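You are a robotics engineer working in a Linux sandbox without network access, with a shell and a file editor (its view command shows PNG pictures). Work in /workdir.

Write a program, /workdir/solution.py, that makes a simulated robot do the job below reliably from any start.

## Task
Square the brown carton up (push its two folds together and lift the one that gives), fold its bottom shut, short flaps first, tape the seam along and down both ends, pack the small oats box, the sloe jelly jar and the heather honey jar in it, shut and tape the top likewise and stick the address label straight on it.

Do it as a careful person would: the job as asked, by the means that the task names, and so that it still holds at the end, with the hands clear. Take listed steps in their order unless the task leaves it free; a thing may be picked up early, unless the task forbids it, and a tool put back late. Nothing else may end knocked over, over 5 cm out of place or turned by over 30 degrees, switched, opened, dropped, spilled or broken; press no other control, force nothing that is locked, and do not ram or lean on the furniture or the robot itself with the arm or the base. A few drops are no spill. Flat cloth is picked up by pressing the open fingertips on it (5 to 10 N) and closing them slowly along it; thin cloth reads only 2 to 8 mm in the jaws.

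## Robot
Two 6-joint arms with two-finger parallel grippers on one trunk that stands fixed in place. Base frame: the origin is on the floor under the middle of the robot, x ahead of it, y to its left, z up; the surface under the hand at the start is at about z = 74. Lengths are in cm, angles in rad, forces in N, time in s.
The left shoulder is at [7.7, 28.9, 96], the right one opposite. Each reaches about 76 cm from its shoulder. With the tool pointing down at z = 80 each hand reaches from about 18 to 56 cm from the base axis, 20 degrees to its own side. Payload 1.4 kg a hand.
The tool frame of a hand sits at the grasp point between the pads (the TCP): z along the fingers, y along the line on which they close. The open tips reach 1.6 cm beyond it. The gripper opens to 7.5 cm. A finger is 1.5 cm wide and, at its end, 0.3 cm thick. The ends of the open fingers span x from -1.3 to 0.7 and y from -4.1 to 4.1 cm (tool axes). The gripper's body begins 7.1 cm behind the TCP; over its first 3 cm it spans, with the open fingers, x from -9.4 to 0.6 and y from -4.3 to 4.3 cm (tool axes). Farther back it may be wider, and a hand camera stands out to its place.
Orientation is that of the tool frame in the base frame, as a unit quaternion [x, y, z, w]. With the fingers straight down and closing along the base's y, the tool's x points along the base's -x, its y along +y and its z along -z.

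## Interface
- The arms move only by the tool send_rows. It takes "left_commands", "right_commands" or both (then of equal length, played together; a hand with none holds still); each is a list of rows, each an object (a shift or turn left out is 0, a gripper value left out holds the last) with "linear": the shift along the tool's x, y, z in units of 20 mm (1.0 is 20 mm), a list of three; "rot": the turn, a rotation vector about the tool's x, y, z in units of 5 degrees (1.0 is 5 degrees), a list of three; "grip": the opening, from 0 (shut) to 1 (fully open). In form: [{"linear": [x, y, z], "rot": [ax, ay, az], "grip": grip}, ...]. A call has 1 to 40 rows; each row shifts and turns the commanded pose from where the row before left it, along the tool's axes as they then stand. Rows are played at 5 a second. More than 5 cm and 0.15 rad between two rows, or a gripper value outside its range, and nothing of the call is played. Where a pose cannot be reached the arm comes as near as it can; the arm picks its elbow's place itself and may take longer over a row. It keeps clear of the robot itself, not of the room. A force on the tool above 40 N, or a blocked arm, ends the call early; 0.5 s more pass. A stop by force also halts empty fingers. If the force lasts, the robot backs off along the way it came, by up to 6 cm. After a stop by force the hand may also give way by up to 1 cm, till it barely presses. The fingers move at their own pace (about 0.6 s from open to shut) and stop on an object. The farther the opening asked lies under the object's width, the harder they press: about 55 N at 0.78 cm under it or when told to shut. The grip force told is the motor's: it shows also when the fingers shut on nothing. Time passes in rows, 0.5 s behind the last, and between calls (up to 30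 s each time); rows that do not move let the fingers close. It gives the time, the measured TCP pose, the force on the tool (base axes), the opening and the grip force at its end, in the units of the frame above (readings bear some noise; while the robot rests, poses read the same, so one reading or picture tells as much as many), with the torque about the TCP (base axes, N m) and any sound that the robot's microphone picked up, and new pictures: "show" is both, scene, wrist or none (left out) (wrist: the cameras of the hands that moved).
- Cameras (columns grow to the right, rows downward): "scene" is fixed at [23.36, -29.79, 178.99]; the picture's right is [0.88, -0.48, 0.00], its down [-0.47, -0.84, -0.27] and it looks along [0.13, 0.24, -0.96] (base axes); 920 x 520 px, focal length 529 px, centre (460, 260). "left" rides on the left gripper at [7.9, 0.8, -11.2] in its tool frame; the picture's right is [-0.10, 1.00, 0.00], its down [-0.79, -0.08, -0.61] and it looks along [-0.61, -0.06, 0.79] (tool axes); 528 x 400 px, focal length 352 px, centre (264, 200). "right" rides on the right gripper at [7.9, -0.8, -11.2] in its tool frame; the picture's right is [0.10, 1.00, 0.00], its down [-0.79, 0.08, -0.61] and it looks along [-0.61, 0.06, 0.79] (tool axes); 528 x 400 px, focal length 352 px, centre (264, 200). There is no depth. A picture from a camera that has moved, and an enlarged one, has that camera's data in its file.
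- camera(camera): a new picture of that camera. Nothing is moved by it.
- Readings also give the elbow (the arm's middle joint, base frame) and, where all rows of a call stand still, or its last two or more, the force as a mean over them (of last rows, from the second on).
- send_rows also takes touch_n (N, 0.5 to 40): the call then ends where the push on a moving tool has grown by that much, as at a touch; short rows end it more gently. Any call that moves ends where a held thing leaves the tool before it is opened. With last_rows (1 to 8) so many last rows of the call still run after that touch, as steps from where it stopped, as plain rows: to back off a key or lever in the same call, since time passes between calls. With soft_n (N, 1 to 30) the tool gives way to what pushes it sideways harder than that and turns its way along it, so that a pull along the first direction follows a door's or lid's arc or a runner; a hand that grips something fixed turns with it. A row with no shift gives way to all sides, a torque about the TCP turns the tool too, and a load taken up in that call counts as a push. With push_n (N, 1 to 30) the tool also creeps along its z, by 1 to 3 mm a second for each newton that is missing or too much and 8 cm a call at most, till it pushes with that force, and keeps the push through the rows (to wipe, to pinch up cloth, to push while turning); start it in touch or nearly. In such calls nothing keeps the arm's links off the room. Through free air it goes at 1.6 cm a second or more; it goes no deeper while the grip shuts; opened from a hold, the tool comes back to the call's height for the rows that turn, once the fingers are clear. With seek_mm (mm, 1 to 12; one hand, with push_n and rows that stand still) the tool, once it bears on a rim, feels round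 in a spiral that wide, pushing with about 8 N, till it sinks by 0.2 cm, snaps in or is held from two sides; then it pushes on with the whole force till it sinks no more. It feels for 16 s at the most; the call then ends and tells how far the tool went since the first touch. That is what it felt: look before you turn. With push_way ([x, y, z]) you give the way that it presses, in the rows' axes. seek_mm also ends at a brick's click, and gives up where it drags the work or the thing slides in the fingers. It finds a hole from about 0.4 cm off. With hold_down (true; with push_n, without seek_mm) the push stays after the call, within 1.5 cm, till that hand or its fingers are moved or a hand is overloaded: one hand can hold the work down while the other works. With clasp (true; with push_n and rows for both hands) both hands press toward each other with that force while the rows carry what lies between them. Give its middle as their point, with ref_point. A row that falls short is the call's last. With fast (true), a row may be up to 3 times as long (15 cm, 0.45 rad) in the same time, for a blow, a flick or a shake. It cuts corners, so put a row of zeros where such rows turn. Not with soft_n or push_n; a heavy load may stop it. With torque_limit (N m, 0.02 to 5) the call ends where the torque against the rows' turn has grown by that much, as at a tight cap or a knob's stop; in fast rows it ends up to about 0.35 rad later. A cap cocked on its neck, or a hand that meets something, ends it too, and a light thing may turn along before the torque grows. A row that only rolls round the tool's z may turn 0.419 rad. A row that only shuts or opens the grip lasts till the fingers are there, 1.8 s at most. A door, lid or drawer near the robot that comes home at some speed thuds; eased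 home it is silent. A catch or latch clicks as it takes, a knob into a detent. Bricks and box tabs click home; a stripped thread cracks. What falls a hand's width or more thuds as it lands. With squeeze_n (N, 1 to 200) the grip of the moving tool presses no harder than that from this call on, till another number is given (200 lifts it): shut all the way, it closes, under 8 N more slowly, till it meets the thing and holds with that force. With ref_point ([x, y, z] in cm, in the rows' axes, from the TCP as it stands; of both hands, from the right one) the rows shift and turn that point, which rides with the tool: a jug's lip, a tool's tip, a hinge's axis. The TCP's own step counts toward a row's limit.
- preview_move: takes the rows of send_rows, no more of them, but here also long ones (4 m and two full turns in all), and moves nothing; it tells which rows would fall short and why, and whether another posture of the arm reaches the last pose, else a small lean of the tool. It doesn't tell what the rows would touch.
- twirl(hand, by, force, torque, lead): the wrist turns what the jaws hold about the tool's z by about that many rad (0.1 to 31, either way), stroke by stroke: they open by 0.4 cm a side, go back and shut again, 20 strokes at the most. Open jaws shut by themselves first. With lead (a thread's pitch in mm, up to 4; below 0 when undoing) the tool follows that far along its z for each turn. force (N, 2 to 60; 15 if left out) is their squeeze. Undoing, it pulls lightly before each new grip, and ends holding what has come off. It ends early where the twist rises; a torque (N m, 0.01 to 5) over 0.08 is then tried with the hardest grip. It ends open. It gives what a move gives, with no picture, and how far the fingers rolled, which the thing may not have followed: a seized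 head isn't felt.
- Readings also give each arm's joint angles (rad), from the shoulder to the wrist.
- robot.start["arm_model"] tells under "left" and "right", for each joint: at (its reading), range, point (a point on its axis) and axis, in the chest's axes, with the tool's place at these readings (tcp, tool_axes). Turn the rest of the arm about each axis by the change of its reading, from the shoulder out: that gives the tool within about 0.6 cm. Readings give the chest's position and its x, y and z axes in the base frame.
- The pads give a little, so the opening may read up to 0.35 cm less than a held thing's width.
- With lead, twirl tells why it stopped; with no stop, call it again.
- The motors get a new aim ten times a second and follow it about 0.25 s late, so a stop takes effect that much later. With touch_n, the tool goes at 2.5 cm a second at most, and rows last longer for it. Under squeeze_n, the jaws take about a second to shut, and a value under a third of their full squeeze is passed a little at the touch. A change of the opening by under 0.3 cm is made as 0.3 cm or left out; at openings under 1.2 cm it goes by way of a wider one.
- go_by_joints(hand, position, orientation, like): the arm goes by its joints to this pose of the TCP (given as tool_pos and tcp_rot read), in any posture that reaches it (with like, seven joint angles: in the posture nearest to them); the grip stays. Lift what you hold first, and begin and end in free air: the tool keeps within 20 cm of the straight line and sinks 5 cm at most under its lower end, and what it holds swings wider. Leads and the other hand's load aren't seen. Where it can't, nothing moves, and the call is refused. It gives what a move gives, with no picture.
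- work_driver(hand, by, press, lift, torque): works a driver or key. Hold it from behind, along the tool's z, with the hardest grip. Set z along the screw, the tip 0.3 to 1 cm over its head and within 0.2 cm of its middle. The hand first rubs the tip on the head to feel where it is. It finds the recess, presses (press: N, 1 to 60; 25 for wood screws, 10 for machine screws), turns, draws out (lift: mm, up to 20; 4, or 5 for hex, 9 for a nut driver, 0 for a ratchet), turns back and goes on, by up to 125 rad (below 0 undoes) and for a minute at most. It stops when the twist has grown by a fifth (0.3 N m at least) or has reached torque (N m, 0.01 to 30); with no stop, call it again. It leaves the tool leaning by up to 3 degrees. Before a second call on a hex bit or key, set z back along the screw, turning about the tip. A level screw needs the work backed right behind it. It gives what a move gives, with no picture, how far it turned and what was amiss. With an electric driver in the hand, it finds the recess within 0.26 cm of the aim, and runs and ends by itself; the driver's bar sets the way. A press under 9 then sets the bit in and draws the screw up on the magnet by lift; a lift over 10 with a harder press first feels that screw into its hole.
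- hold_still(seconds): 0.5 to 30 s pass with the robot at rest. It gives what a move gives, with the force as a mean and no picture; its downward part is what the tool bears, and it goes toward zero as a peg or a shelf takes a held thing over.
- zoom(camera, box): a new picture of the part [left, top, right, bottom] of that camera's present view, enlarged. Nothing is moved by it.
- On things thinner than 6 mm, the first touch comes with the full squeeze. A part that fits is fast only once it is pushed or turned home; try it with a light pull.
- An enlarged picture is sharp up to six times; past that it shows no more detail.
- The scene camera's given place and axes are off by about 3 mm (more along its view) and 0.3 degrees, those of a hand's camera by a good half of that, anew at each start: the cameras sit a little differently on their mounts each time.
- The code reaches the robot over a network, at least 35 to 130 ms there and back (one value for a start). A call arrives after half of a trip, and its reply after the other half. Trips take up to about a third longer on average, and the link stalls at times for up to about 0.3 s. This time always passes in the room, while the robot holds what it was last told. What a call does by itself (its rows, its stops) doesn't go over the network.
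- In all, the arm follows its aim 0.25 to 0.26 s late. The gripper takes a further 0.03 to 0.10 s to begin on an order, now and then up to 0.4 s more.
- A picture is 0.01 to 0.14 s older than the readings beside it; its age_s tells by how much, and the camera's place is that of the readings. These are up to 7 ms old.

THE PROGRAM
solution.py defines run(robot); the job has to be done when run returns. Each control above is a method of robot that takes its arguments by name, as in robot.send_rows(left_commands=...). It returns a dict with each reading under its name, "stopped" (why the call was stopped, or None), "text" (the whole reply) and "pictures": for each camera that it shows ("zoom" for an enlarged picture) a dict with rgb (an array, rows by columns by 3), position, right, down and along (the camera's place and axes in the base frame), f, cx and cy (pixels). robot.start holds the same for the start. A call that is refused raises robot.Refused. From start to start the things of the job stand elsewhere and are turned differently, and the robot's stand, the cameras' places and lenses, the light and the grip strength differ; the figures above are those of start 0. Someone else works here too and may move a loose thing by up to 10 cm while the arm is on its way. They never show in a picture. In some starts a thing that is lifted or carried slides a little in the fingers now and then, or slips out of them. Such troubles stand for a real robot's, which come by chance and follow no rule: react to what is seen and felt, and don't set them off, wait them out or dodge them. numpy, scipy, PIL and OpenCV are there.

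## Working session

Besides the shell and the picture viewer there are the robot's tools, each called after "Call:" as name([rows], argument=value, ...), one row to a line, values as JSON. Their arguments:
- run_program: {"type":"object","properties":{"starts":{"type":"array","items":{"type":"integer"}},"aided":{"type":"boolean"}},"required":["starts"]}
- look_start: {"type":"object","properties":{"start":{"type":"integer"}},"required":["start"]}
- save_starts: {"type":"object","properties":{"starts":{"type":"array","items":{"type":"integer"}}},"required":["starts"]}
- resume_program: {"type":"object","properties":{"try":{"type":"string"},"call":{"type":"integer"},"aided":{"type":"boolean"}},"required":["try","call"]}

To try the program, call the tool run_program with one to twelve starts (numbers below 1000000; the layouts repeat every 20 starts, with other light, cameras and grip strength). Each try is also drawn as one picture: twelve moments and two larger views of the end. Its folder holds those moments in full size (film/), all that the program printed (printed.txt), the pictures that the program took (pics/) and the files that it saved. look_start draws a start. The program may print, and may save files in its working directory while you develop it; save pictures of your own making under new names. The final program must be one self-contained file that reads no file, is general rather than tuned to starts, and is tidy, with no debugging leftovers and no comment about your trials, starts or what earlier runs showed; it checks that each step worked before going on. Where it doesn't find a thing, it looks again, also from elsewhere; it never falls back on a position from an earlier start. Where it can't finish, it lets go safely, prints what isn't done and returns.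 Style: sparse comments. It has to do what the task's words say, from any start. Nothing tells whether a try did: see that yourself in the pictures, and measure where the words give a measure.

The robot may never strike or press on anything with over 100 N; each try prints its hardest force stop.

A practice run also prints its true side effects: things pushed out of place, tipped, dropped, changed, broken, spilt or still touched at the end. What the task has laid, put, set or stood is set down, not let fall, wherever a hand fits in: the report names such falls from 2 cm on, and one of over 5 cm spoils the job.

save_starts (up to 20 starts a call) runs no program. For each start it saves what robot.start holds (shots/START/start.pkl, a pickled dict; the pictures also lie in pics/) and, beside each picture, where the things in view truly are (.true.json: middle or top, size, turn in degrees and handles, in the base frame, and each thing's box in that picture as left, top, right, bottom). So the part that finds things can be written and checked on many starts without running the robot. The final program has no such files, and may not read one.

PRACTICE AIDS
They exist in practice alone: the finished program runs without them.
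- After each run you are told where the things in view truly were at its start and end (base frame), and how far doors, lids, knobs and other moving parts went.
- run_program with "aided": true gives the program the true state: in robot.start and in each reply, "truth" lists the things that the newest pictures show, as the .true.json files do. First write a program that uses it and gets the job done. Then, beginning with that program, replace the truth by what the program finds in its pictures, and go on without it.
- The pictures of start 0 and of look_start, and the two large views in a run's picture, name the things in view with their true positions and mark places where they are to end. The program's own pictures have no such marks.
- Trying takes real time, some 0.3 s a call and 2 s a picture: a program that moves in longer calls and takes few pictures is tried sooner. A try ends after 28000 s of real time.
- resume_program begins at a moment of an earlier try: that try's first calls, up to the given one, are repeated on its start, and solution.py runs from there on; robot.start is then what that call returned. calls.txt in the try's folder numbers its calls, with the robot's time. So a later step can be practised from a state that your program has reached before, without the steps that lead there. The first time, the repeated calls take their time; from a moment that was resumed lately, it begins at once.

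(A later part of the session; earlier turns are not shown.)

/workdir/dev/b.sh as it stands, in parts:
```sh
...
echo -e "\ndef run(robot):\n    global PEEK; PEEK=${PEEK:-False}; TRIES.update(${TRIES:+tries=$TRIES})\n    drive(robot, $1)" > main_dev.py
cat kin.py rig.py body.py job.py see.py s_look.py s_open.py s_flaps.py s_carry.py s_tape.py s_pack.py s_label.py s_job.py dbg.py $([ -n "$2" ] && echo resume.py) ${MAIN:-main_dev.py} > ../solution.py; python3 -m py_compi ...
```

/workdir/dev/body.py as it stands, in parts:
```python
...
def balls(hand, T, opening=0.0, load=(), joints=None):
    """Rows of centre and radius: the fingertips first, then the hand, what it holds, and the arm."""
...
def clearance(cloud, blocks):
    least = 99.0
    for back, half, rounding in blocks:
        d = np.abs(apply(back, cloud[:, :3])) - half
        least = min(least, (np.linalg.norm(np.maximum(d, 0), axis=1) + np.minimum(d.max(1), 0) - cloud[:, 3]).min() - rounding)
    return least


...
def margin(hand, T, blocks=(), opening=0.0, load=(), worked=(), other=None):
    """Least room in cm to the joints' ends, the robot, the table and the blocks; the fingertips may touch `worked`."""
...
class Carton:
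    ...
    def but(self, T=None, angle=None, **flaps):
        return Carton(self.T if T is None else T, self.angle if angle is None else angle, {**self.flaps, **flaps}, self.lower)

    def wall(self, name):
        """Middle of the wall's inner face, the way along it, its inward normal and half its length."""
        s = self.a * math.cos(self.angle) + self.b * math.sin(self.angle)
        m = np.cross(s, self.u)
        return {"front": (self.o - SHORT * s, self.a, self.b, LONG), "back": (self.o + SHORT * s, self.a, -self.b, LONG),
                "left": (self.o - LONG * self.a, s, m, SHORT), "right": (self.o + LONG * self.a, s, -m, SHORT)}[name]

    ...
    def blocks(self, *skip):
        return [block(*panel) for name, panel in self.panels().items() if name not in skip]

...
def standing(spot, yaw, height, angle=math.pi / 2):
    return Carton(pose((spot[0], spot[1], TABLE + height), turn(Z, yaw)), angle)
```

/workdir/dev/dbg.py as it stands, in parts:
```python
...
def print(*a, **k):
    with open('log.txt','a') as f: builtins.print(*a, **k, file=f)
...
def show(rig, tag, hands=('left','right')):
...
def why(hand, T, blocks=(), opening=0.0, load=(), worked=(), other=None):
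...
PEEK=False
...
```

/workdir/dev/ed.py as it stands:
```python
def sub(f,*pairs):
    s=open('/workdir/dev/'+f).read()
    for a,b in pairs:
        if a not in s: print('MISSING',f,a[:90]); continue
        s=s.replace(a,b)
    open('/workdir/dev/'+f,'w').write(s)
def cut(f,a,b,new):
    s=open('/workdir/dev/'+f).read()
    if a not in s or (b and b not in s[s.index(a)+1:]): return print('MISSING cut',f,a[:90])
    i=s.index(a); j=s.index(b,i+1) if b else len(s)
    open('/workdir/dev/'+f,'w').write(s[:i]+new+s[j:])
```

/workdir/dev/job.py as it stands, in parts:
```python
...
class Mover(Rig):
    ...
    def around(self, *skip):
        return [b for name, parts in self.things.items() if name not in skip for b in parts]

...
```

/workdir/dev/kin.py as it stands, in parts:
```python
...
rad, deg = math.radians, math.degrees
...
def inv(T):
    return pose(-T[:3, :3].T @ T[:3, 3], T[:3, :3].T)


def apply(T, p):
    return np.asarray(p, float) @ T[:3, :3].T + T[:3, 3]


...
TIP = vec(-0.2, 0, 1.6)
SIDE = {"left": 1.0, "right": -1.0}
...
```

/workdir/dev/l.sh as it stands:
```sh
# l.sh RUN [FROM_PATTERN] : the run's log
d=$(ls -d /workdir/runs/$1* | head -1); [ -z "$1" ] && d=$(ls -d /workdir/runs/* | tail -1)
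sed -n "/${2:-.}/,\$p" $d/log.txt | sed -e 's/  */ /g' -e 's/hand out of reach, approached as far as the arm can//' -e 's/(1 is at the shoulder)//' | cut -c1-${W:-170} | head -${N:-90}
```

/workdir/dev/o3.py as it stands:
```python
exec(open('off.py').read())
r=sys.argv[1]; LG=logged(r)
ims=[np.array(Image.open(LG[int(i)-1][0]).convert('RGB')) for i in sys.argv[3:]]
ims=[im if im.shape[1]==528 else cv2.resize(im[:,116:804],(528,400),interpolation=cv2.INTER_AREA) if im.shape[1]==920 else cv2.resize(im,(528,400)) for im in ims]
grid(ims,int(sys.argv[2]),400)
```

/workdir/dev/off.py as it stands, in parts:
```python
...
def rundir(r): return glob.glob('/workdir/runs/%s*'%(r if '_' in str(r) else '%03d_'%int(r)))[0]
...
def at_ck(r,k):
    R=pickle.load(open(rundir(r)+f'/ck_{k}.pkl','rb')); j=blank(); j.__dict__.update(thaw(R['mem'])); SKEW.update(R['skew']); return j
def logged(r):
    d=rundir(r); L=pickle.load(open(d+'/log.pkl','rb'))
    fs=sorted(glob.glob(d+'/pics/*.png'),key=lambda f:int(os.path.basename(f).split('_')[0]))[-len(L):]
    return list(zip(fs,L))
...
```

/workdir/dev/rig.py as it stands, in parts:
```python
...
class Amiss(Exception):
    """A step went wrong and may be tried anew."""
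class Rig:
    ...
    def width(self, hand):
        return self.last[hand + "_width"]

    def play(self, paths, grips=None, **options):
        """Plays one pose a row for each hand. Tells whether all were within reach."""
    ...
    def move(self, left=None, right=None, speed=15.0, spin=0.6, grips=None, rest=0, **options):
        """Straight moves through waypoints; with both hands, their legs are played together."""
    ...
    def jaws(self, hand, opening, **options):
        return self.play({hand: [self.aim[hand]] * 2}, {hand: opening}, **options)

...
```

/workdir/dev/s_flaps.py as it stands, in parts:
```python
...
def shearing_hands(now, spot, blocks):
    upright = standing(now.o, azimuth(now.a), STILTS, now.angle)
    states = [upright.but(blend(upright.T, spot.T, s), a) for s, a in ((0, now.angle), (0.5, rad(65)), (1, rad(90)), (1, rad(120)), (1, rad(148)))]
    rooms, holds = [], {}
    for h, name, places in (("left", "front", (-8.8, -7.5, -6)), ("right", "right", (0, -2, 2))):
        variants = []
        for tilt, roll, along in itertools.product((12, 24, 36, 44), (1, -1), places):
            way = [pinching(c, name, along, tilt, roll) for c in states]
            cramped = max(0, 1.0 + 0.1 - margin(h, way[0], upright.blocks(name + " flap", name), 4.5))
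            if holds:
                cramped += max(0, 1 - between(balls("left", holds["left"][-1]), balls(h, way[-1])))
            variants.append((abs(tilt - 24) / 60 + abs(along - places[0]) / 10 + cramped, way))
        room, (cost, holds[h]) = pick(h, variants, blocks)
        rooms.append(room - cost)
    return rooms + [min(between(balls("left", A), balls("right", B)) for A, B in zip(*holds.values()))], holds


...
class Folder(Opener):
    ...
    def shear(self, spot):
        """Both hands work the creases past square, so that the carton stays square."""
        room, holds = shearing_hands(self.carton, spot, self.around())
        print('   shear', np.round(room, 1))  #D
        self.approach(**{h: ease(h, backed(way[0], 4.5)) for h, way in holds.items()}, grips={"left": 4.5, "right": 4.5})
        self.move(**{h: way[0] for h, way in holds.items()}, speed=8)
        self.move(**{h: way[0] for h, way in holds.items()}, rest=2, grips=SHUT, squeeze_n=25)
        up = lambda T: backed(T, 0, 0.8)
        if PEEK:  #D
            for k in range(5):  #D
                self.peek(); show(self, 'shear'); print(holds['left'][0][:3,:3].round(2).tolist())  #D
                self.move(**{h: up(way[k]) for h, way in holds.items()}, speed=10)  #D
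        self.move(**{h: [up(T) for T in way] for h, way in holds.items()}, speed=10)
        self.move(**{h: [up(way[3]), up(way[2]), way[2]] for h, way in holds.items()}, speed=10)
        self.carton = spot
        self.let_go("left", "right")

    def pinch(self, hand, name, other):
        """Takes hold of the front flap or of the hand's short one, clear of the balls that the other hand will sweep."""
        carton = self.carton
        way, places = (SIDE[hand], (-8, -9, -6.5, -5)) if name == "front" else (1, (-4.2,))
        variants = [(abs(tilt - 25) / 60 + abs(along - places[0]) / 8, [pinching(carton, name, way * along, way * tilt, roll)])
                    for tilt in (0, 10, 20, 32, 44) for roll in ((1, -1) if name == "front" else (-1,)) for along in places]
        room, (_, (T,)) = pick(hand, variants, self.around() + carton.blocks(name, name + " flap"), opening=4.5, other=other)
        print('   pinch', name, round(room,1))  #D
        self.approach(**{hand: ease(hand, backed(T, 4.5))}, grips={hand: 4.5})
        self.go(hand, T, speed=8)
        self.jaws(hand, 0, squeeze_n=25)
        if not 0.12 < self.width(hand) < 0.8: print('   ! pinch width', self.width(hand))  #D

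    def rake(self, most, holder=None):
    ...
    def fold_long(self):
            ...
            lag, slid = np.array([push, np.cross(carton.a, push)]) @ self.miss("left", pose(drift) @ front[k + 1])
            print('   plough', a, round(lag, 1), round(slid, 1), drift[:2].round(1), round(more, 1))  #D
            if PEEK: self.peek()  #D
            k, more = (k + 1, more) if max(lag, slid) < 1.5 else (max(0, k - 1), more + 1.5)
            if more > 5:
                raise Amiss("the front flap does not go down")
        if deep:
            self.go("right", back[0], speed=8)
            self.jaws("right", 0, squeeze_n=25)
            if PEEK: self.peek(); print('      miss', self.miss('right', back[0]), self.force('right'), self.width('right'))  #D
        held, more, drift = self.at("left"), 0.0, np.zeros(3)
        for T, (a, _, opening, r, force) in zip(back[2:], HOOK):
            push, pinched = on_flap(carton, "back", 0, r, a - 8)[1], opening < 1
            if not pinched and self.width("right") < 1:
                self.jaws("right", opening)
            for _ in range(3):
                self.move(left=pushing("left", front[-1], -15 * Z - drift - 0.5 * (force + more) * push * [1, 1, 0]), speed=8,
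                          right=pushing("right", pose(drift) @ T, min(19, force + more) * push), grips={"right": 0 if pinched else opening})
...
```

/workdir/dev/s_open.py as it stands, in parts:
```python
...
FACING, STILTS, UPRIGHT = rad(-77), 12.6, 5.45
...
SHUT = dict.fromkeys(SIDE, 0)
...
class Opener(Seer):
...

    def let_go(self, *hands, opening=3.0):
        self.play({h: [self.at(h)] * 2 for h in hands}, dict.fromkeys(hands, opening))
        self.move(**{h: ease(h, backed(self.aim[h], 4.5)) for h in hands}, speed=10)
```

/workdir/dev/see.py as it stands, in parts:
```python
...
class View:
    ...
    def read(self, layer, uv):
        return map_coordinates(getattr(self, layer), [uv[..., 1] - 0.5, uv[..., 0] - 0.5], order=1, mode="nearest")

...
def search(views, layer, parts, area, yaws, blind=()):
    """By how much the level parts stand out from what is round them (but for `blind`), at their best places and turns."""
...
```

```bash
cd /workdir/dev; cat > p1.py <<'EOF'
exec(open('ed.py').read())
cut('s_flaps.py',"        if PEEK:  #D\n            for k in range(5)","        self.move(**{h: [up(T) for T in way]","")
sub('s_flaps.py',("""(("left", "front", (-8.8, -7.5, -6)), ("right", "right", (0, -2, 2)))""","""(("left", "front", (-8.8, -7.5, -6, -4.5, -3)), ("right", "right", (0, -2, 2)))"""),
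("""cramped = max(0, 1.0 + 0.1 - margin(h, way[0], upright.blocks(name + " flap", name), 4.5))""",
"""cramped = 2 * max(0, 0.8 - min(clearance(balls(h, way[0], w), upright.blocks(name + " flap", name)) for w in (1, 2.2, 3.4)))"""),
("""grips={"left": 4.5, "right": 4.5})
        self.move(**{h: way[0] for h, way in holds.items()}, speed=8)
        self.move(**{h: way[0] for h, way in holds.items()}, rest=2, grips=SHUT, squeeze_n=25)
""","""grips=dict.fromkeys(SIDE, 3.4))
        self.move(**{h: way[0] for h, way in holds.items()}, speed=8)
        self.nip(*SIDE)
"""),
("""        self.jaws(hand, 0, squeeze_n=25)
        if not 0.12 < self.width(hand) < 0.8: print('   ! pinch width', self.width(hand))  #D
""","""        self.nip(hand)
"""))
sub('s_open.py',("""        self.jaws("right", 0, squeeze_n=25)
        show(self, 'pinch'""","""        self.nip("right")
        show(self, 'pinch'"""),
("""    def let_go(self""","""    def nip(self, *hands):
        self.play({h: [self.aim[h]] * 3 for h in hands}, dict.fromkeys(hands, 0), squeeze_n=25)
        if not all(0.12 < self.width(h) < 0.9 for h in hands):
            print('   ! pinch width', [self.width(h) for h in hands])  #D
            raise Amiss("the fingers do not hold one flap")

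    def let_go(self"""))
EOF
python3 p1.py; cat > t1.py <<'EOF'
exec(open('off.py').read())
for r in ('125_start61','125_start71','125_start65'):
  j=at_ck(r,4); c=j.carton
  for th in (30,35,39,45,50,58,70):
    t=time.time(); now=c.but(angle=rad(th)); room,holds=shearing_hands(now,standing(j.bench,FACING,STILTS),j.around())
    T=holds['left'][0]; B=inv(now.T)
    print(r,th,np.round(room,1),(apply(B@T,TIP)-apply(B,now.wall('front')[0])).round(1),T[:3,2].round(2),T[:3,0].round(2),round(time.time()-t,1), min((why('left',T,j.around()) for T in holds['left']),key=lambda t:float(t.split(':')[1])))
EOF
python3 t1.py
```

```text
125_start61 30 [-0.2  1.8  1.1] [-3.  -0.2  9.2] [ 0.13 -0.68 -0.72] [-0.13  0.71 -0.69] 0.2 stand:3.5
125_start61 35 [0.  1.6 1.3] [-3.  -0.2  9.2] [ 0.11 -0.58 -0.81] [-0.15  0.79 -0.59] 0.2 reach:0.9
125_start61 39 [0.5 1.8 1.1] [-4.5 -0.2  9.2] [ 0.11 -0.58 -0.81] [-0.15  0.79 -0.59] 0.2 stand:3.3
125_start61 45 [1.2 1.8 1.1] [-4.5 -0.2  9.2] [ 0.11 -0.58 -0.81] [-0.15  0.79 -0.59] 0.2 stand:3.3
125_start61 50 [1.4 1.8 1.1] [-4.5 -0.2  9.2] [ 0.11 -0.58 -0.81] [-0.15  0.79 -0.59] 0.2 stand:3.3
125_start61 58 [1.4 1.8 1.1] [-4.5 -0.2  9.2] [ 0.11 -0.58 -0.81] [-0.15  0.79 -0.59] 0.2 stand:3.3
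125_start61 70 [1.5 1.8 2.1] [-6.  -0.2  9.2] [ 0.11 -0.58 -0.81] [-0.15  0.79 -0.59] 0.2 stand:3.5
125_start71 30 [0.3 1.6 1.3] [-3.  -0.2  9.2] [ 0.11 -0.58 -0.81] [-0.15  0.8  -0.59] 0.2 stand:3.3
125_start71 35 [1.1 1.6 1.3] [-3.  -0.2  9.2] [ 0.11 -0.58 -0.81] [-0.15  0.8  -0.59] 0.2 stand:3.3
125_start71 39 [1.2 1.6 1.3] [-3.  -0.2  9.2] [ 0.11 -0.58 -0.81] [-0.15  0.8  -0.59] 0.2 stand:3.3
125_start71 45 [1.2 1.6 1.3] [-3.  -0.2  9.2] [ 0.11 -0.58 -0.81] [-0.15  0.8  -0.59] 0.2 stand:3.3
125_start71 50 [1.4 1.8 1.1] [-4.5 -0.2  9.2] [ 0.11 -0.58 -0.81] [-0.15  0.8  -0.59] 0.2 stand:3.6
125_start71 58 [1.4 1.8 1.1] [-4.5 -0.2  9.2] [ 0.11 -0.58 -0.81] [-0.15  0.8  -0.59] 0.2 stand:3.6
125_start71 70 [1.5 1.8 2.1] [-6.  -0.2  9.2] [ 0.11 -0.58 -0.81] [-0.15  0.8  -0.59] 0.2 stand:3.9
125_start65 30 [0.3 1.6 1.3] [-3.  -0.2  9.2] [ 0.1  -0.58 -0.81] [-0.14  0.8  -0.59] 0.2 stand:4.4
125_start65 35 [1.1 1.6 1.3] [-3.  -0.2  9.2] [ 0.1  -0.58 -0.81] [-0.14  0.8  -0.59] 0.2 stand:4.4
125_start65 39 [1.2 1.6 1.3] [-3.  -0.2  9.2] [ 0.1  -0.58 -0.81] [-0.14  0.8  -0.59] 0.2 stand:4.4
125_start65 45 [1.2 1.6 1.3] [-3.  -0.2  9.2] [ 0.1  -0.58 -0.81] [-0.14  0.8  -0.59] 0.2 stand:4.4
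125_start65 50 [1.4 1.8 1.1] [-4.5 -0.2  9.2] [ 0.1  -0.58 -0.81] [-0.14  0.8  -0.59] 0.2 stand:4.5
125_start65 58 [1.7 1.7 1.7] [-6.  -0.2  9.2] [ 0.07 -0.4  -0.91] [-0.16  0.9  -0.41] 0.2 reach:3.9
125_start65 70 [1.7 1.7 1.7] [-6.  -0.2  9.2] [ 0.07 -0.4  -0.91] [-0.16  0.9  -0.41] 0.2 reach:3.9
```

```bash
cd /workdir/dev; N=70 W=190 ./l.sh 125_start64 "ck 1"; echo; N=50 W=190 ./l.sh 125_start67 "ck 2"
```

```text
-- ck 1 call 23 real 51
== prepare () t41
 look#19 slr [0.75] d0.13 o[ 39.4 -30.2 74.6] yaw-79 th2 err[-0.2 0.6] 0 th-0 flaps 0 0 0 -0 / -0 0 0 -0
 sites [ 38. -13.] [35. -9.] 16.0 36.0
 place 0.4 [ 30.5 -22.5] -99 False
 move oats [22.49 12.83 1.87] [32. 20. 0.35]
 take oats 0.2
 found oats k0 0.51 true[22.5 12.3 75.8] yaw-65.0 tilt0 err[-0.5 0.9] -0
 [55.8] gripped | l [22.4 13.5 76.8] e[ 0.6 -0.3 0.6] r1.2 F[ 2 -2 5] w5.47
 in hand oats [-0.26 -0. 0.41] [ 0. -0.4 0.1] 0.77
 found oats k0 0.75 true[32.3 19.3 75.8] yaw19.0 tilt0 err[-0.3 0.7] 0
 move sloe [34.03 1.95 0. ] [42. 27.5 0. ]
 take sloe 2.0
 found sloe k0 0.73 true[34.3 1.7 77.1] yaw156.0 tilt0 err[-0.2 0.7] 0
 [76.3] gripped | l [33.7 3. 79. ] e[-0.2 -0.3 0.4] r0.9 F[ 0 -1 2] w5.08
 in hand sloe [-0.34 -0.04 0. ] [-0. 0.3 0. ] 0.7
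 found sloe k0 0.68 true[42.1 27. 77.1] yaw-159.0 tilt0 err[-0.2 0.6] -0
 move honey [20.31 -5.12 0. ] [24.5 27.5 0. ]
 take honey 1.6
 found honey k0 0.41 true[20.8 -5.6 77.1] yaw-68.0 tilt0 err[-0.3 0.9] 0
 [96.1] gripped | l [20.3 -4.7 79.1] e[ 0.2 -0. 0.4] r0.8 F[1 0 1] w5.09
 in hand honey [-0.2 -0.05 -0.05] [-0. 0. 0.] 0.58
 found honey k0 0.73 true[25. 26.6 77.1] yaw-68.0 tilt0 err[-0.2 0.8] 0
-- ck 2 call 83 real 124
== open_up () t106
 look#36 sr [0.57] d0.13 o[ 39.4 -30.2 74.6] yaw-79 th2 err[-0.3 0.6] 0 th-1 flaps 0 0 0 -0 / 0 -0 0 -0
 place 0.4 [ 30.5 -22.5] -99 False
 drag 4 [-0.21 0.15 -0.97] [ 30.5 -22.5] -99
 look#39 slr [0.83] d0.10 o[ 39.4 -30.2 74.6] yaw-79 th2 err[-0.2 0.4] 0 th-0 flaps 0 0 0 -0 / -0 0 0 0
 [117.2] pressed | r [ 40.2 -30.1 76.6] e[0.3 0.2 2. ] r1.0 F[ 0 -1 7] w7.49
 [120.6] slid | r [ 28.6 -30.9 76.6] e[ 2.4 -0.2 0.9] r4.5 F[5 0 9] w7.48
 look#42 slr [0.65] d0.12 o[ 28.5 -30.1 74.6] yaw-98 th2 err[0.1 0.3] 1 th-2 flaps 0 0 0 -0 / 0 -0 -0 0
 place 2.0 [ 29.46 -22.4 ] -97 True
 look#45 slr [0.92] d0.17 o[ 28.5 -30.1 74.6] yaw-98 th2 err[0.1 0.3] 1 th-2 flaps 0 0 0 -0 / 0 -0 -0 0
 [134.2] table | l [33.7 -8.7 75.4] e[-0. -0.8 1.5] r1.9 F[-2 3 4] w0.00 | r [ 26. -52.2 75.7] e[ 0.2 -0.2 1. ] r0.7 F[0 0 6] w1.29
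 touch 40.7 [ 26.82 -49.78 74.27] [33.65 -9.65 73.99]
 touch 38.1 [ 25.62 -46.97 74.37] [33.66 -9.63 74.01]
 open 7.3 [ 26.73 -40.7 83.35] [ 34.13 -10.66 74.05]
 open 20.1 [ 28.7 -27.99 86.41] [ 34.25 -10.6 74.11]
 place 0.5 [ 38. -20.] -81 False
 open 20.2 [ 39.1 -27.32 86.96] [39.21 -9.32 74.04]
 look#48 slr [0.09 0.12 0.74 0.05] d0.11 o[ 28.3 -29.1 74.7] yaw-103 th2 err[0.1 0.1] 0 th-1 flaps 0 0 0 -0 / 0 -0 -0 0
== open_up () t155
 look#51 slr [0.75] d0.10 o[ 28.3 -29.1 74.6] yaw-103 th2 err[0. 0.1] 0 th-1 flaps 0 0 0 -0 / 0 -0 -0 0
 place 2.1 [ 30.03 -21.67] -103 True
 place 2.1 [ 30.03 -21.67] -103 True
 look#54 slr [0.91] d0.16 o[ 28.3 -29.1 74.7] yaw-103 th2 err[0.1 0.2] 0 th-2 flaps 0 0 0 -0 / 0 -0 -0 0
 [162.2] table | l [32.6 -7.8 75.5] e[ 0.1 -0.8 1.5] r1.8 F[0 1 6] w0.00 | r [ 23.9 -50.7 75.8] e[0.3 0. 1. ] r0.7 F[0 1 6] w1.59
 touch 40.8 [ 24.8 -48.88 74.32] [32.33 -8.77 74.03]
 touch 38.3 [ 23.99 -46.11 74.45] [32.33 -8.75 74.05]
 open 6.3 [ 25.42 -39.95 83.44] [32.35 -8.75 74.04]
 open 19.9 [ 28.69 -27.56 86.4 ] [32.61 -9.56 74.23]
 place 0.5 [ 40.5 -25. ] -90 False
 open 21.3 [ 40.39 -32.5 86.83] [ 39.77 -15. 74.65]
 look#57 slr [0.06 0.09 0.1 0.07] d0.57 o[ 28.7 -31.1 74.7] yaw-114 th2 err[11.7 -4.2] 4 th-1 flaps 0 0 0 -0 / 0 0 0 0
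 look#60 slr [0.07 0.08 0.1 0.07] d0.60 o[ 28.7 -31.1 74.7] yaw-114 th2 err[11.6 -4.2] 5 th-1 flaps 0 0 0 -0 / 0 0 0 0
 wide search 0.82608694 0.09908303255224109
 look#66 slr [0.83] d0.10 o[ 28.7 -31.1 74.7] yaw-114 th2 err[-0.1 0.1] 1 th-1 flaps 0 0 0 -0 / 0 -0 -0 0
== open_up () t186
 look#69 slr [0.83] d0.10 o[ 28.7 -31.1 74.7] yaw-114 th2 err[-0.1 0.1] 0 th-1 flaps 0 0 0 -0 / 0 -0 -0 0
 place 2.0 [ 31.47 -24.14] -113 True
 place 2.0 [ 31.47 -24.14] -113 True
 look#72 slr [0.86] d0.12 o[ 28.7 -31.1 74.7] yaw-114 th2 err[-0. 0.2] 0 th-1 flaps 0 0 0 -0 / 1 -0 0 0
 [196.1] table | l [33.4 -9.8 75.5] e[ 0. -0.7 1.5] r1.8 F[ 0 -1 4] w0.00 | r [ 20.2 -51.6 75.7] e[ 0.3 -0.1 0.8] r0.7 F[ 1 -1 6] w0.99
 touch 41.5 [ 20.93 -50.77 74.19] [ 32.98 -10.82 74.03]
 ! stop 198.6 stopped in row 2 (right hand): the force on the tool passed its limit at 40 N (the readings are from after the []
 AMISS stopped in row 2 (right hand): the force on the tool passed its limit at 40 N (the readings are from
FAILED stopped in row 2 (right hand): the force on the tool passed its limit at 40 N (the readings are from after the stop); the commanded pose is now the measured one

-- ck 2 call 51 real 96
== open_up () t75
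 look#29 s [0.76] d0.24 o[ 35.7 -23.7 74.6] yaw-110 th2 err[0.5 0.5] 0 th5 flaps 0 0 0 -0 / -0 0 0 0
 place 0.6 [ 35.5 -20. ] -108 False
 drag 4 [ 0. 0. -1.] [ 35.5 -20. ] -108
 look#32 slr [0.64] d0.15 o[ 35.7 -23.7 74.6] yaw-110 th2 err[0.5 0.7] 0 th3 flaps 0 0 0 -0 / 1 0 0 -1
 [85.1] pressed | r [ 36. -23.3 77.1] e[0.9 0.4 1.7] r1.9 F[-3 -3 14] w7.49
 [87.7] slid | r [ 32.3 -27.5 77.1] e[2.5 1.7 1.6] r6.3 F[ 5 4 14] w7.46
 look#35 slr [0.69] d0.10 o[ 31.9 -27.9 74.6] yaw-108 th2 err[0.6 0.8] 0 th1 flaps 0 0 0 -0 / 0 0 -0 0
 place 2.0 [ 34.77 -19.95] -108 True
 look#38 slr [0.83] d0.09 o[ 31.9 -27.9 74.6] yaw-108 th2 err[0.6 0.4] 1 th1 flaps 0 0 0 -0 / -0 0 -0 0
 [102.4] table | l [38.5 -6.8 75.7] e[ 0.1 -0.7 1.5] r1.9 F[-4 4 3] w0.38 | r [ 23. -47.4 76.3] e[0.3 0. 1.4] r1.0 F[-2 -1 10] w1.28
 touch 40.3 [ 24.02 -45.36 74.93] [38.27 -7.6 74.17]
 touch 37.8 [ 23.4 -42.54 75.35] [38.26 -7.59 74.17]
 open 2.6 [ 24.54 -40.02 81.79] [38.35 -7.48 74.2 ]
 open 18.6 [ 30.41 -23.65 88.83] [39.45 -6.4 74.28]
 place 0.5 [ 40.5 -22.5] -90 False
 open 18.8 [ 36.44 -29.29 88.39] [ 40.48 -10.61 74.22]
 look#41 slr [0.83 0.82 0.39 0.83] d0.07 o[ 38.8 -30. 81.4] yaw-98 th69 err[0.7 0.5] 0 th-1 flaps 1 0 -1 0 / -0 -0 0 0
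-- ck 3 call 80 real 154
== raise_tube () t122
 look#44 slr [0.78] d0.07 o[ 38.8 -30. 81.4] yaw-98 th69 err[0.7 0.6] 0 th-0 flaps 1 0 -1 0 / -0 -0 1 1
 stand room 2.0
 look#47 slr [0.84] d0.11 o[ 38.8 -30. 81.4] yaw-98 th69 err[0.6 0.6] 0 th-0 flaps 1 0 -1 0 / -0 -0 1 -0
 [140.7] pinch | r [ 45.6 -33.6 100.4] e[-0.5 0.2 -0.3] r0.5 F[-1 0 -1] w0.30
 ! stop 144.2 out of reach ['right : row 14 (row 14: the arm would meet the other arm; short by 0.4 cm and 0.0 rad)']
 ! stop 146.6 out of reach ['right : row 1 (row 1: the arm would meet the other arm; short by 1.2 cm and 0.0 rad)']
 look#50 slr [0.04 0.03] d0.69 o[ 27.7 -20.6 86.8] yaw-84 th64 err[10.3 9.5] 60 th1 flaps 1 -1 -1 0 / -2 3 -4 -2
 look#53 slr [0.03 0.03] d0.88 o[ 27.7 -20.6 86.8] yaw-85 th64 err[ 7.1 -10.2] 36 th11 flaps 1 -1 -1 0 / -0 -0 -1 1
 wide search 0.27712956 0.2339589585943107
 look#59 slr [0.27] d0.25 o[ 27.7 -20.6 86.8] yaw95 th116 err[ 4.2 -2.2] 93 th-50 flaps nan 0 1 -1 / 0 1 1 1
 AMISS the carton is not where or as it should be
== raise_tube () t159
 look#62 slr [0.03 0.03] d0.74 o[ 27.8 -20.6 86.8] yaw-85 th64 err[ 6.5 -8.8] 34 th6 flaps 1 -1 -1 0 / -0 -0 1 1
 look#65 slr [0.03 0.02] d1.50 o[ 27.8 -20.6 86.8] yaw-85 th64 err[12.5 7.9] 60 th2 flaps 1 -1 -1 0 / 0 -0 0 0
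 wide search 0.26156121 0.2579273192234178
 look#71 slr [0.26] d0.25 o[ 27.8 -20.6 86.8] yaw95 th116 err[ 4.1 -2.2] 92 th-51 flaps nan 0 1 -1 / -0 -0 1 0
 AMISS the carton is not where or as it should be
== raise_tube () t169
 look#74 slr [0.03 0.03] d0.55 o[ 27.8 -20.6 86.8] yaw-85 th64 err[ 6. -8.2] 36 th11 flaps 1 -1 -1 0 / -0 -0 1 1
 look#77 slr [0.04 0.03] d0.96 o[ 27.8 -20.6 86.8] yaw-85 th64 err[12.3 7.9] 60 th3 flaps 1 -1 -1 0 / 0 0 0 0
 wide search 0.25634938 0.29802249830803074
 look#83 slr [0.25] d0.23 o[ 27.8 -20.6 86.8] yaw95 th116 err[ 4. -2.3] 92 th-51 flaps nan 0 1 -1 / -0 -0 1 0
 AMISS the carton is not where or as it should be
FAILED the carton is not where or as it should be
```

```bash
cd /workdir/dev; cat s_look.py
```

```text
# ---------------------------------------------------------------- looking about

UNSEEN = [block(pose((55, -20, TABLE)), (80, 150, 20)), block(pose((75, -20, TABLE)), (50, 150, 56))]
HOME = vec(0.56, 0.3, 1.5, 1.31, 1.56, 0.56)
SKEW_SPREAD = np.r_[np.radians([0.7, 1, 1.3, 2, 1.2, 4]), 0.6, 0.6, 0.5]


def carried(pic, T):
    return {**pic, "position": apply(T, pic["position"]), **{key: T[:3, :3] @ pic[key] for key in ("right", "down", "along")}}


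def skewed(hand, p):
    """Joint offsets p[:6], with the foot moved so that the tool at home is off by p[6:]."""
    moved = chain(hand, HOME, np.r_[p[:6], 0, 0, 0])[0] - chain(hand, HOME, AS_READ)[0]
    return np.r_[p[:6], p[6:] - moved[:3, 3]]


def vantages(hand, target, distances, slopes):
    """Poses, with their joint readings, that have the target in the free part of the hand's picture."""
    eye, camera = mount(hand)
    for slope, around, roll in itertools.product(np.radians(slopes), *[np.radians(np.arange(0, 360, 20))] * 2):
        back = heading(around) * math.cos(slope) + Z * math.sin(slope)
        R = axes(-back, x=heading(roll)) @ turn(X, -0.27) @ camera.T
        for distance in distances:
            T = tip(target + distance * back, R, eye)
            q, room = solve(hand, T)
            if room > 0.12 and q[0] > -1.2:
                yield T, q


def hidden(eye, points, cloud):
    """The share of the points that the balls hide from this eye."""
    rays, centres = points - eye, cloud[:, :3] - eye
    along = rays @ centres.T / np.linalg.norm(rays, axis=1)[:, None]
    return ((centres ** 2).sum(1) - along ** 2 < (cloud[:, 3] + 1.5) ** 2).any(1).mean()


def varied(carton, x):
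    rise = SHORT * (math.sin(x[3]) - math.sin(carton.angle)) * carton.b[2]
    return Carton(pose(carton.o + vec(x[0], x[1], rise), turn(Z, x[2]) @ carton.T[:3, :3]), x[3], zip(HINGE, x[4:]), carton.lower)


def track(views, guess, loose=2.0, shear=0.03, bend=0.15):
    """The carton as the views show it, the share of its outline that was met and its doubt in cm."""
    start = vec(0, 0, 0, guess.angle, *guess.flaps.values())
    x, doubt, share = fit(views, lambda x: varied(guess, x).panels().values(), start, [loose, loose, loose / 15, shear] + [bend] * 4, "brown",
                          (1.5 * loose, loose, 1.2, 0.7, 0.4))
    return varied(guess, x), share, max(doubt[:4] * (1, 1, 11, 7))


def hunt(views, guess, count=4):
    """The places and turns on the table at which the most of this carton would be brown in the views."""
    points = np.unique((guess.cloud()[:, :3] - guess.o).round(), axis=0)[::2]
    places, found = guess.o + vec(*itertools.product(*[np.arange(-24, 25, 2)] * 2, [0])), []
    for k in np.radians(np.arange(-84, 91, 12)):
        p, score = places[:, None] + points @ turn(Z, k).T, 0
        for view in views:
            uv = np.nan_to_num(project(view.pic, p))
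            score += (view.clear(uv, (p - view.eye) @ view.pic["along"]) * (view.read("brown", uv) - 0.6)).mean(1)
        found.append((score.max(), guess.but(pose(places[score.argmax()], turn(Z, k) @ guess.T[:3, :3]))))
    return [carton for _, carton in sorted(found, key=lambda f: -f[0])[:count]]


class Seer(Mover):
    def __init__(self, robot):
        super().__init__(robot)
        self.grey, self.places, self.rim, self.maybe, self.slack = {}, {}, [], [], 0.03
        self.scene = robot.start["pictures"]["scene"]

    def view(self, camera, box=None, pic=None):
        pic = pic or self.picture(camera, box)
        if camera not in self.grey:
            self.grey[camera] = table_colour([pic, self.robot.start["pictures"][camera]])
        grown = lambda cloud, by: cloud + vec(0, 0, 0, by)
        hiding = np.vstack([grown(self.cloud(h)[:2 * len(FINGER)], 0.35) if h == camera else grown(self.cloud(h), 1.3) for h in SIDE])
        if camera in SIDE:
            pic = carried(pic, self.at(camera) @ inv(self.reading(camera)))
        view = View(pic, self.grey[camera], hiding)
        view.hide([BODY])
        view.hide(self.rim, 0, 99)
        view.hand = camera if camera in SIDE else None
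        if view.hand:
            view.tool, view.q = self.at(camera), solve(camera, self.at(camera))[0]
            view.cover[300:] = 0
        return view

    def views_of(self, target, span, hands=SIDE):
        """An enlarged scene picture round the target, and one of each hand that has it before its camera."""
        views, size = [], vec(*self.scene["rgb"].shape[1::-1])
        middle = project(self.scene, target)
        half = size / size[1] * min(size[1], self.scene["f"] * span / ((target - self.scene["position"]) @ self.scene["along"])) / 2
        if (np.abs(middle - size / 2) < size / 2 + 10).all():
            middle = np.clip(middle, half, size - half)
            views.append(self.view("scene", [*(middle - half), *(middle + half)]))
        for hand in hands:
            eye, camera = mount(hand)
            x, y, z = camera.T @ (apply(inv(self.at(hand)), target) - eye)
            if 8 < z < 60 and abs(x) < 0.75 * z + span / 8 and abs(y + 0.15 * z) < 0.42 * z + span / 8:
                views.append(self.view(hand))
        return views

    def vantage(self, hand, target, distances, price, other, slopes=(85, 70, 55, 42)):
        blocks = self.around() + (self.carton.blocks() if self.carton else [])
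        variants = [(price(T, q), T) for T, q in vantages(hand, target, distances, slopes)]
        for _, T in sorted(variants, key=lambda v: v[0]):
            if margin(hand, T, blocks, self.width(hand), self.load[hand], other=other + vec(0, 0, 0, 3)) > 3:
                return T
        return self.at(hand)

    def watch(self, targets, distances, shown, hands=SIDE):
        """Takes the hands to where each sees its target and hides little of the `shown` points from the scene camera."""
        at = {h: self.at(h) for h in SIDE}
        for h in hands:
            here = solve(h, at[h])[0]
            price = lambda T, q: 4 * hidden(self.scene["position"], shown, balls(h, T)) + 0.25 * np.linalg.norm(q - here) - SIDE[h] * (T[1, 3] - targets[h][1]) / 60
            at[h] = self.vantage(h, targets[h], distances, price, self.cloud(OTHER[h], at[OTHER[h]]))
        self.travel(**{h: at[h] for h in hands})

    def park(self, *hands, facing=None):
        """Takes idle hands out of the way, to where they watch the carton, if need be from a given side."""
        carton, at = self.carton, {h: self.at(h) for h in SIDE}
        shown, work = carton.cloud()[::3, :3], np.array([[*carton.o[:2], TABLE + 20, 17]])
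        for h in hands or SIDE:
            here = solve(h, at[h])[0]
            price = lambda T, q: (5 * hidden(self.scene["position"], shown, balls(h, T)) + 0.2 * np.linalg.norm(q - here) + 0.4 * abs(q[4] - 1.57)
                                  + max(0, 26 - SIDE[h] * (T[1, 3] - carton.o[1])) / 8 + max(0, 6 - between(balls(h, T), work)) / 2
                                  + (0 if facing is None else 8 * max(0, 0.7 - unit(apply(T, mount(h)[0]) - carton.o) @ facing)))
            at[h] = self.vantage(h, carton.o, (36, 44, 52), price, self.cloud(OTHER[h], at[OTHER[h]]), (62, 48, 35, 24))
        self.travel(**{h: at[h] for h in hands or SIDE})

    def glance(self, *guesses, loose=2.0, **spreads):
        """The likeliest of these guesses at the carton, as seen from where the hands are; None if that is unclear."""
        guesses = guesses or [self.carton]
        self.views = self.views_of(guesses[0].o, 50)
        spreads = {"shear": self.slack, **spreads}
        found = [track(self.views, guess, loose, **spreads) for guess in guesses] if self.views else [(None, 0, 9)]
        carton, share, doubt = max(found, key=lambda f: f[1])
        self.report(carton, [f[1] for f in found], doubt)  #D
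        return carton if share > 0.4 and doubt < 0.3 else None

    def look(self, *guesses, hands=SIDE, **spreads):
        """Finds the carton again, if need be from elsewhere and far from where it should be."""
        guesses = guesses or self.maybe or [self.carton]
        if guesses is self.maybe:
            spreads["loose"] = 3.0
        found = self.glance(*guesses, **spreads)
        self.carton = found or guesses[0]
        if not found and hands:
            self.park(*hands)
            found = self.glance(*guesses, **spreads)
        if not found:
            views = [self.view(camera) for camera in ("scene", *SIDE)]
            starts = [start for guess in guesses for start in hunt(views, guess)]
            carton, share, doubt = max((track(views, start, **{**spreads, "loose": 3.0}) for start in starts), key=lambda f: f[1])
            print('   wide search', share, doubt)  #D
            found = self.glance(carton, **spreads) or (carton if share > 0.35 else None)
        if not found:
            raise Amiss("the carton is not where or as it should be")
        self.carton, self.maybe = found, []
        return found

    def approach(self, left=None, right=None, **how):
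        """Travels to the carton, and makes sure that it still lies as it did."""
        self.travel(left, right, **how)
        before = self.carton
        seen = self.glance(loose=1.0, bend=0.05)
        if not seen and self.views and track(self.views, before, 0.3)[1] < 0.2:
            raise Amiss("the carton has been moved")
        if seen:
            self.carton = before.but(seen.T, seen.angle)
            if np.abs(self.carton.cloud() - before.cloud()).max() > 2.2:
                raise Amiss("the carton has been moved")

    def find(self, name, hand, near=None):
        """Looks for a thing where it was, and then everywhere. The hand's own camera has the last word."""
        layer, parts = LOOKS[name][:2]
        near = self.places[name] if near is None else near
        target = vec(*near[:2], TABLE + 4)
        for k in range(4):
            if k:
                self.watch({hand: target}, (20 + 8 * k,), target[None], [hand])
            views = self.views_of(target, 40, [hand]) if k < 2 else [self.view(camera) for camera in ("scene", *SIDE)]
            for view in views:
                view.hide([part for other, x in self.places.items() if other != name for part in lay(x, LOOKS[other][3])], 0)
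                view.hide([part for part in self.carton.panels().values() if part[0][2, 3] > TABLE + 3], 0)
            x = spot(views, name, [(c - 14, c + 14) for c in near[:2]] if k < 2 else EVERYWHERE) if views else None
            if x is not None:
                for own in [v for v in views if v.hand == hand and k == 0 and name != "label"]:
                    finer, doubt, share = fit([own], lambda x: lay(x, parts), x, (1, 1, 0.1), layer, (1.2, 0.7, 0.4))
                    x = finer if share > 0.4 else x
                self.report_thing(name, x, k)  #D
                return self.note(name, x)
        raise Failed(f"the {name} was not found again")

    def note(self, name, x):
        self.places[name] = x
        self.things[name] = [block(frame, size, 2.4 if LOOKS[name][3] is JAR else 0) for frame, size in lay(x, LOOKS[name][3])]

    def calibrate(self, views, flat):
        """Looks at the flat carton from many postures, to learn how far the arms lie off their readings."""
        target, used = apply(on_table(flat), 7.5 * X), {h: [] for h in SIDE}
        for _ in range(5):
            at = {h: self.at(h) for h in SIDE}
            for h in SIDE:
                price = lambda T, q: 0.3 * np.linalg.norm(q - HOME) - min((np.linalg.norm((q - p) * (1.5, 1.5, 1.5, 1, 1, 0.6)) for p in used[h]), default=0)
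                at[h] = self.vantage(h, target, (28, 36, 44), price, self.cloud(OTHER[h], at[OTHER[h]]))
                used[h].append(solve(h, at[h])[0])
            self.travel(**at)
            views += [self.view(h) for h in SIDE]
        self.watch({h: target for h in SIDE}, (40, 48), np.array([frame[:3, 3] for frame, _ in lying(flat, flat[2], 0).panels().values()]))
        views += self.views_of(target, 55)
        skew = lambda x, h: skewed(h, x[3:12] if h == "left" else x[12:])
        warp = lambda x, v: v.tool @ inv(chain(v.hand, v.q, skew(x, v.hand))[0]) if v.hand else np.eye(4)
        x, doubt, share = fit(views, lambda x: lay(x, LOOKS["flat"][1]), np.r_[flat, np.zeros(18)], np.r_[1, 1, 0.1, SKEW_SPREAD, SKEW_SPREAD],
                              "brown", (6, 4, 3, 2, 1.2, 0.7, 0.4), warp=warp)
        print('   calibrated', share, np.degrees(x[3:9]).round(1), x[9:12], np.degrees(x[12:18]).round(1), x[18:])  #D
        for view in views:
            view.pic = carried(view.pic, inv(warp(x, view)))
            view.eye = view.pic["position"]
        aims = {h: as_read(h, self.aim[h]) for h in SIDE}
        SKEW.update({h: skew(x, h) for h in SIDE})
        self.aim = {h: as_true(h, aims[h]) for h in SIDE}
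        return x[:3]

    def survey(self):
        self.things["unseen"] = UNSEEN
        table = vec(*itertools.product(range(25, 70, 8), range(-65, 30, 8), [TABLE]))
        rounds = [{"left": vec(x, left, TABLE), "right": vec(x, right, TABLE)} for x, left, right in ((42, 15, -60), (58, 5, -35), (30, 20, -55), (55, 25, -65))]
        views, flat = [], None
        for targets in rounds:
            self.watch(targets, (40, 48), table)
            views += [self.view(camera) for camera in ("scene", *SIDE)]
            flat = spot([v for v in views if not v.hand], "flat")
            if flat is not None:
                break
        else:
            raise Failed("the flat carton was not found")
        flat = self.calibrate(views, flat)
        self.carton, fresh = lying(flat, flat[2], rad(2)), views
        for targets in rounds[1:] + [None]:
            for view in fresh:
                view.hide(lay(flat, LOOKS["flat"][1]) + [part for name, x in self.places.items() for part in lay(x, LOOKS[name][3])], 0.3)
            for name in ("leaflet", "label", "gun", *GOODS):
                x = None if name in self.places else spot(views, name, ((45, 90), (-70, 30)) if name == "leaflet" else EVERYWHERE)
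                if x is not None:
                    self.note(name, x)
                    for view in views:
                        view.hide(lay(x, LOOKS[name][3]), 0.3)
            missing = [name for name in ("leaflet", "label", "gun", *GOODS) if name not in self.places]
            if not missing or not targets:
                break
            self.watch(targets, (32, 40), table)
            fresh = [self.view(camera) for camera in ("scene", *SIDE)]
            views = views + fresh
        if set(missing) - {"leaflet"}:
            raise Failed("not found: " + ", ".join(missing))
        self.things["unseen"] = UNSEEN[1:] if missing else []
        near, left = table_edge(views, 0, np.arange(44, 11, -0.5)), table_edge(views, 1, np.arange(22, 60, 0.5))
        self.edge = near - 1.5 if near else 16.0
        self.rim = [(pose((self.edge + 0.7, y, TABLE - 2)), vec(3, 10, 4)) for y in range(-65, 40, 10)] if near else []
        self.end = left or max(self.places[name][1] for name in GOODS) + 3
```

```bash
cd /workdir/dev; cat > t2.py <<'EOF'
import glob,re,math,os
for d in sorted(glob.glob('/workdir/runs/1[0-3]*')+glob.glob('/workdir/runs/09*')):
    try: L=open(d+'/log.txt').read().split('\n')
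    except: continue
    for i,l in enumerate(L):
        if '] table' in l:
            f=lambda s:[float(x) for x in re.findall(r'-?\d+\.?\d*',s)]
            w=re.findall(r'w(\d\.\d+)',l)
            try:
                t=[f(x) for x in L[i+1:i+4]]
                if 'open' not in L[i+3]: print(os.path.basename(d),w,L[i+2][:60],L[i+3][:60]); continue
                th=next(re.search(r' th(-?\d+) err',x).group(1) for x in L[i:] if 'look#' in x and ' err' in x)
                rise=t[2][3]-t[1][3]
                print(os.path.basename(d),w,'span',t[0][0],t[1][0],'z',t[1][3],t[1][6],'xy',round(t[1][1]),round(t[1][2]),'short',t[2][0],'rise',round(rise,1),'r',round(math.hypot(15-t[2][0],rise),1),'th',th)
            except Exception as e: print(d,e)
EOF
python3 t2.py | tail -60
```

```text
092_start27 ['0.38', '0.99'] span 39.4 37.5 z 75.1 74.1 xy 29 -42 short 2.9 rise 7.8 r 14.4 th 68
110_start40 ['0.00', '1.29'] span 38.8 37.5 z 74.39 73.67 xy 34 -42 short 2.8 rise 7.9 r 14.5 th 67
110_start41 ['0.00', '1.88'] span 39.7 37.3 z 74.64 74.3 xy 43 -46 short 9.9 rise 7.7 r 9.3 th 2
110_start41 ['0.00', '2.28'] span 39.4 37.6 z 74.68 73.89 xy 43 -46 short 2.9 rise 7.9 r 14.4 th 62
110_start44 ['0.00', '1.89'] span 40.6 37.7 z 74.39 74.49 xy 39 -45 short 9.9 rise 8.7 r 10.1 th 2
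110_start55 ['0.05', '1.89'] span 40.3 38.1 z 74.8 73.67 xy 43 -43 short 2.6 rise 7.6 r 14.5 th 63
/workdir/runs/116_start42 
/workdir/runs/116_start43 
/workdir/runs/116_start44 
116_start45 ['0.00', '1.35']    touch 42.2 [ 28.64 -58.32  74.45] [ 28.06 -15.61  75.16]    ! stop 108.2 out of reach ["left hand out of reach, appro
116_start45 ['0.00', '1.61']    touch 42.7 [ 29.37 -58.02  74.39] [ 28.   -14.9   73.99]    touch 39.1 [ 27.74 -54.64  74.61] [ 28.   -14.89  74.  ]
/workdir/runs/116_start45 
/workdir/runs/116_start46 
/workdir/runs/116_start48 
/workdir/runs/116_start49 
117_start42 ['0.00', '1.90'] span 39.8 38.0 z 74.66 73.88 xy 38 -35 short 2.8 rise 7.7 r 14.4 th 67
117_start43 ['0.00', '1.89'] span 40.9 38.6 z 74.48 73.92 xy 44 -35 short 2.1 rise 7.0 r 14.7 th 55
117_start45 ['0.00', '1.29']    touch 40.9 [ 27.39 -57.36  74.56] [ 28.01 -15.91  75.49]    ! stop 125.0 out of reach ["left hand out of reach, appro
117_start45 ['0.00', '1.54']    ! stop 179.7 out of reach ["left hand out of reach, appro    touch 38.3 [ 25.83 -54.58  74.8 ] [ 28.24 -15.71  73.98]
117_start46 ['0.00', '1.89'] span 40.2 38.5 z 74.75 74.06 xy 33 -32 short 1.7 rise 6.8 r 15.0 th 68
117_start50 ['0.00', '1.85'] span 39.2 37.2 z 74.95 74.07 xy 23 -51 short 1.4 rise 6.6 r 15.1 th 69
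117_start54 ['0.00', '1.95'] span 40.3 38.6 z 74.39 73.87 xy 48 -39 short 1.4 rise 6.9 r 15.3 th 58
117_start59 ['0.38', '1.93'] span 40.2 38.1 z 74.44 73.33 xy 42 -43 short 1.6 rise 7.1 r 15.1 th 56
125_start60 ['0.00', '1.36'] span 40.1 38.1 z 74.53 74.18 xy 33 -41 short 2.7 rise 7.6 r 14.4 th 73
125_start61 ['0.45', '1.93'] span 40.9 38.4 z 75.02 73.96 xy 40 -47 short 2.8 rise 7.6 r 14.4 th 34
125_start64 ['0.00', '1.29'] span 40.7 38.1 z 74.37 74.01 xy 26 -47 short 7.3 rise 9.0 r 11.8 th 2
125_start64 ['0.00', '1.59'] span 40.8 38.3 z 74.45 74.05 xy 24 -46 short 6.3 rise 9.0 r 12.5 th 2
125_start64 ['0.00', '0.99']    ! stop 198.6 stopped in row 2 (right hand): the force on     AMISS stopped in row 2 (right hand): the force on the too
125_start65 ['0.00', '1.90'] span 41.0 37.8 z 74.56 74.21 xy 28 -50 short 1.4 rise 7.1 r 15.3 th 76
125_start67 ['0.38', '1.28'] span 40.3 37.8 z 75.35 74.17 xy 23 -43 short 2.6 rise 6.4 r 14.0 th 69
125_start68 ['0.00', '1.92'] span 40.4 38.6 z 74.46 73.48 xy 42 -42 short 2.8 rise 7.8 r 14.5 th 63
125_start69 ['0.00', '1.87'] span 41.5 38.7 z 74.43 73.7 xy 42 -41 short 2.0 rise 7.4 r 14.9 th 64
125_start71 ['0.44', '1.95'] span 40.2 38.0 z 74.4 73.83 xy 50 -23 short 1.6 rise 6.6 r 15.0 th 35
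125_start73 ['0.00', '1.33'] span 40.2 38.0 z 74.61 74.14 xy 40 -40 short 2.5 rise 7.5 r 14.6 th 70
125_start75 ['0.00', '1.28'] span 40.8 38.6 z 74.44 73.92 xy 41 -37 short 1.8 rise 6.9 r 14.9 th 61
125_start76 ['0.00', '1.90'] span 40.2 38.1 z 74.19 73.93 xy 45 -40 short 2.4 rise 7.3 r 14.6 th 59
```

```bash
cd /workdir/dev; python3 - <<'EOF'
exec(open('off.py').read())
d=rundir('125_start64'); print(sorted(os.listdir(d+'/film')))
j=at_ck('125_start64',2); print(j.places, j.edge)
LG=logged('125_start64')
print(len(LG)); print(open(d+'/calls.txt').read().split('\n')[-4:])
EOF
python3 o3.py 125_start64 3 70 71 72
```

```text
['00_0s.png', '01_21s.png', '02_38s.png', '03_56s.png', '04_67s.png', '05_84s.png', '06_96s.png', '07_121s.png', '08_136s.png', '09_162s.png', '10_180s.png', '11_204s.png']
{'leaflet': array([ 58.05, -25.5 ,   0.22]), 'label': array([48.1 , 10.05, -0.24]), 'gun': array([ 33.61, -67.29,   0.5 ]), 'oats': array([31.99, 19.96,  0.33]), 'sloe': array([41.95, 27.57,  0.  ]), 'honey': array([24.75, 27.42,  0.  ])} 16.0
72
['152 199.8 s send_rows', '153 201.0 s send_rows', '154 204.3 s send_rows', '']
```

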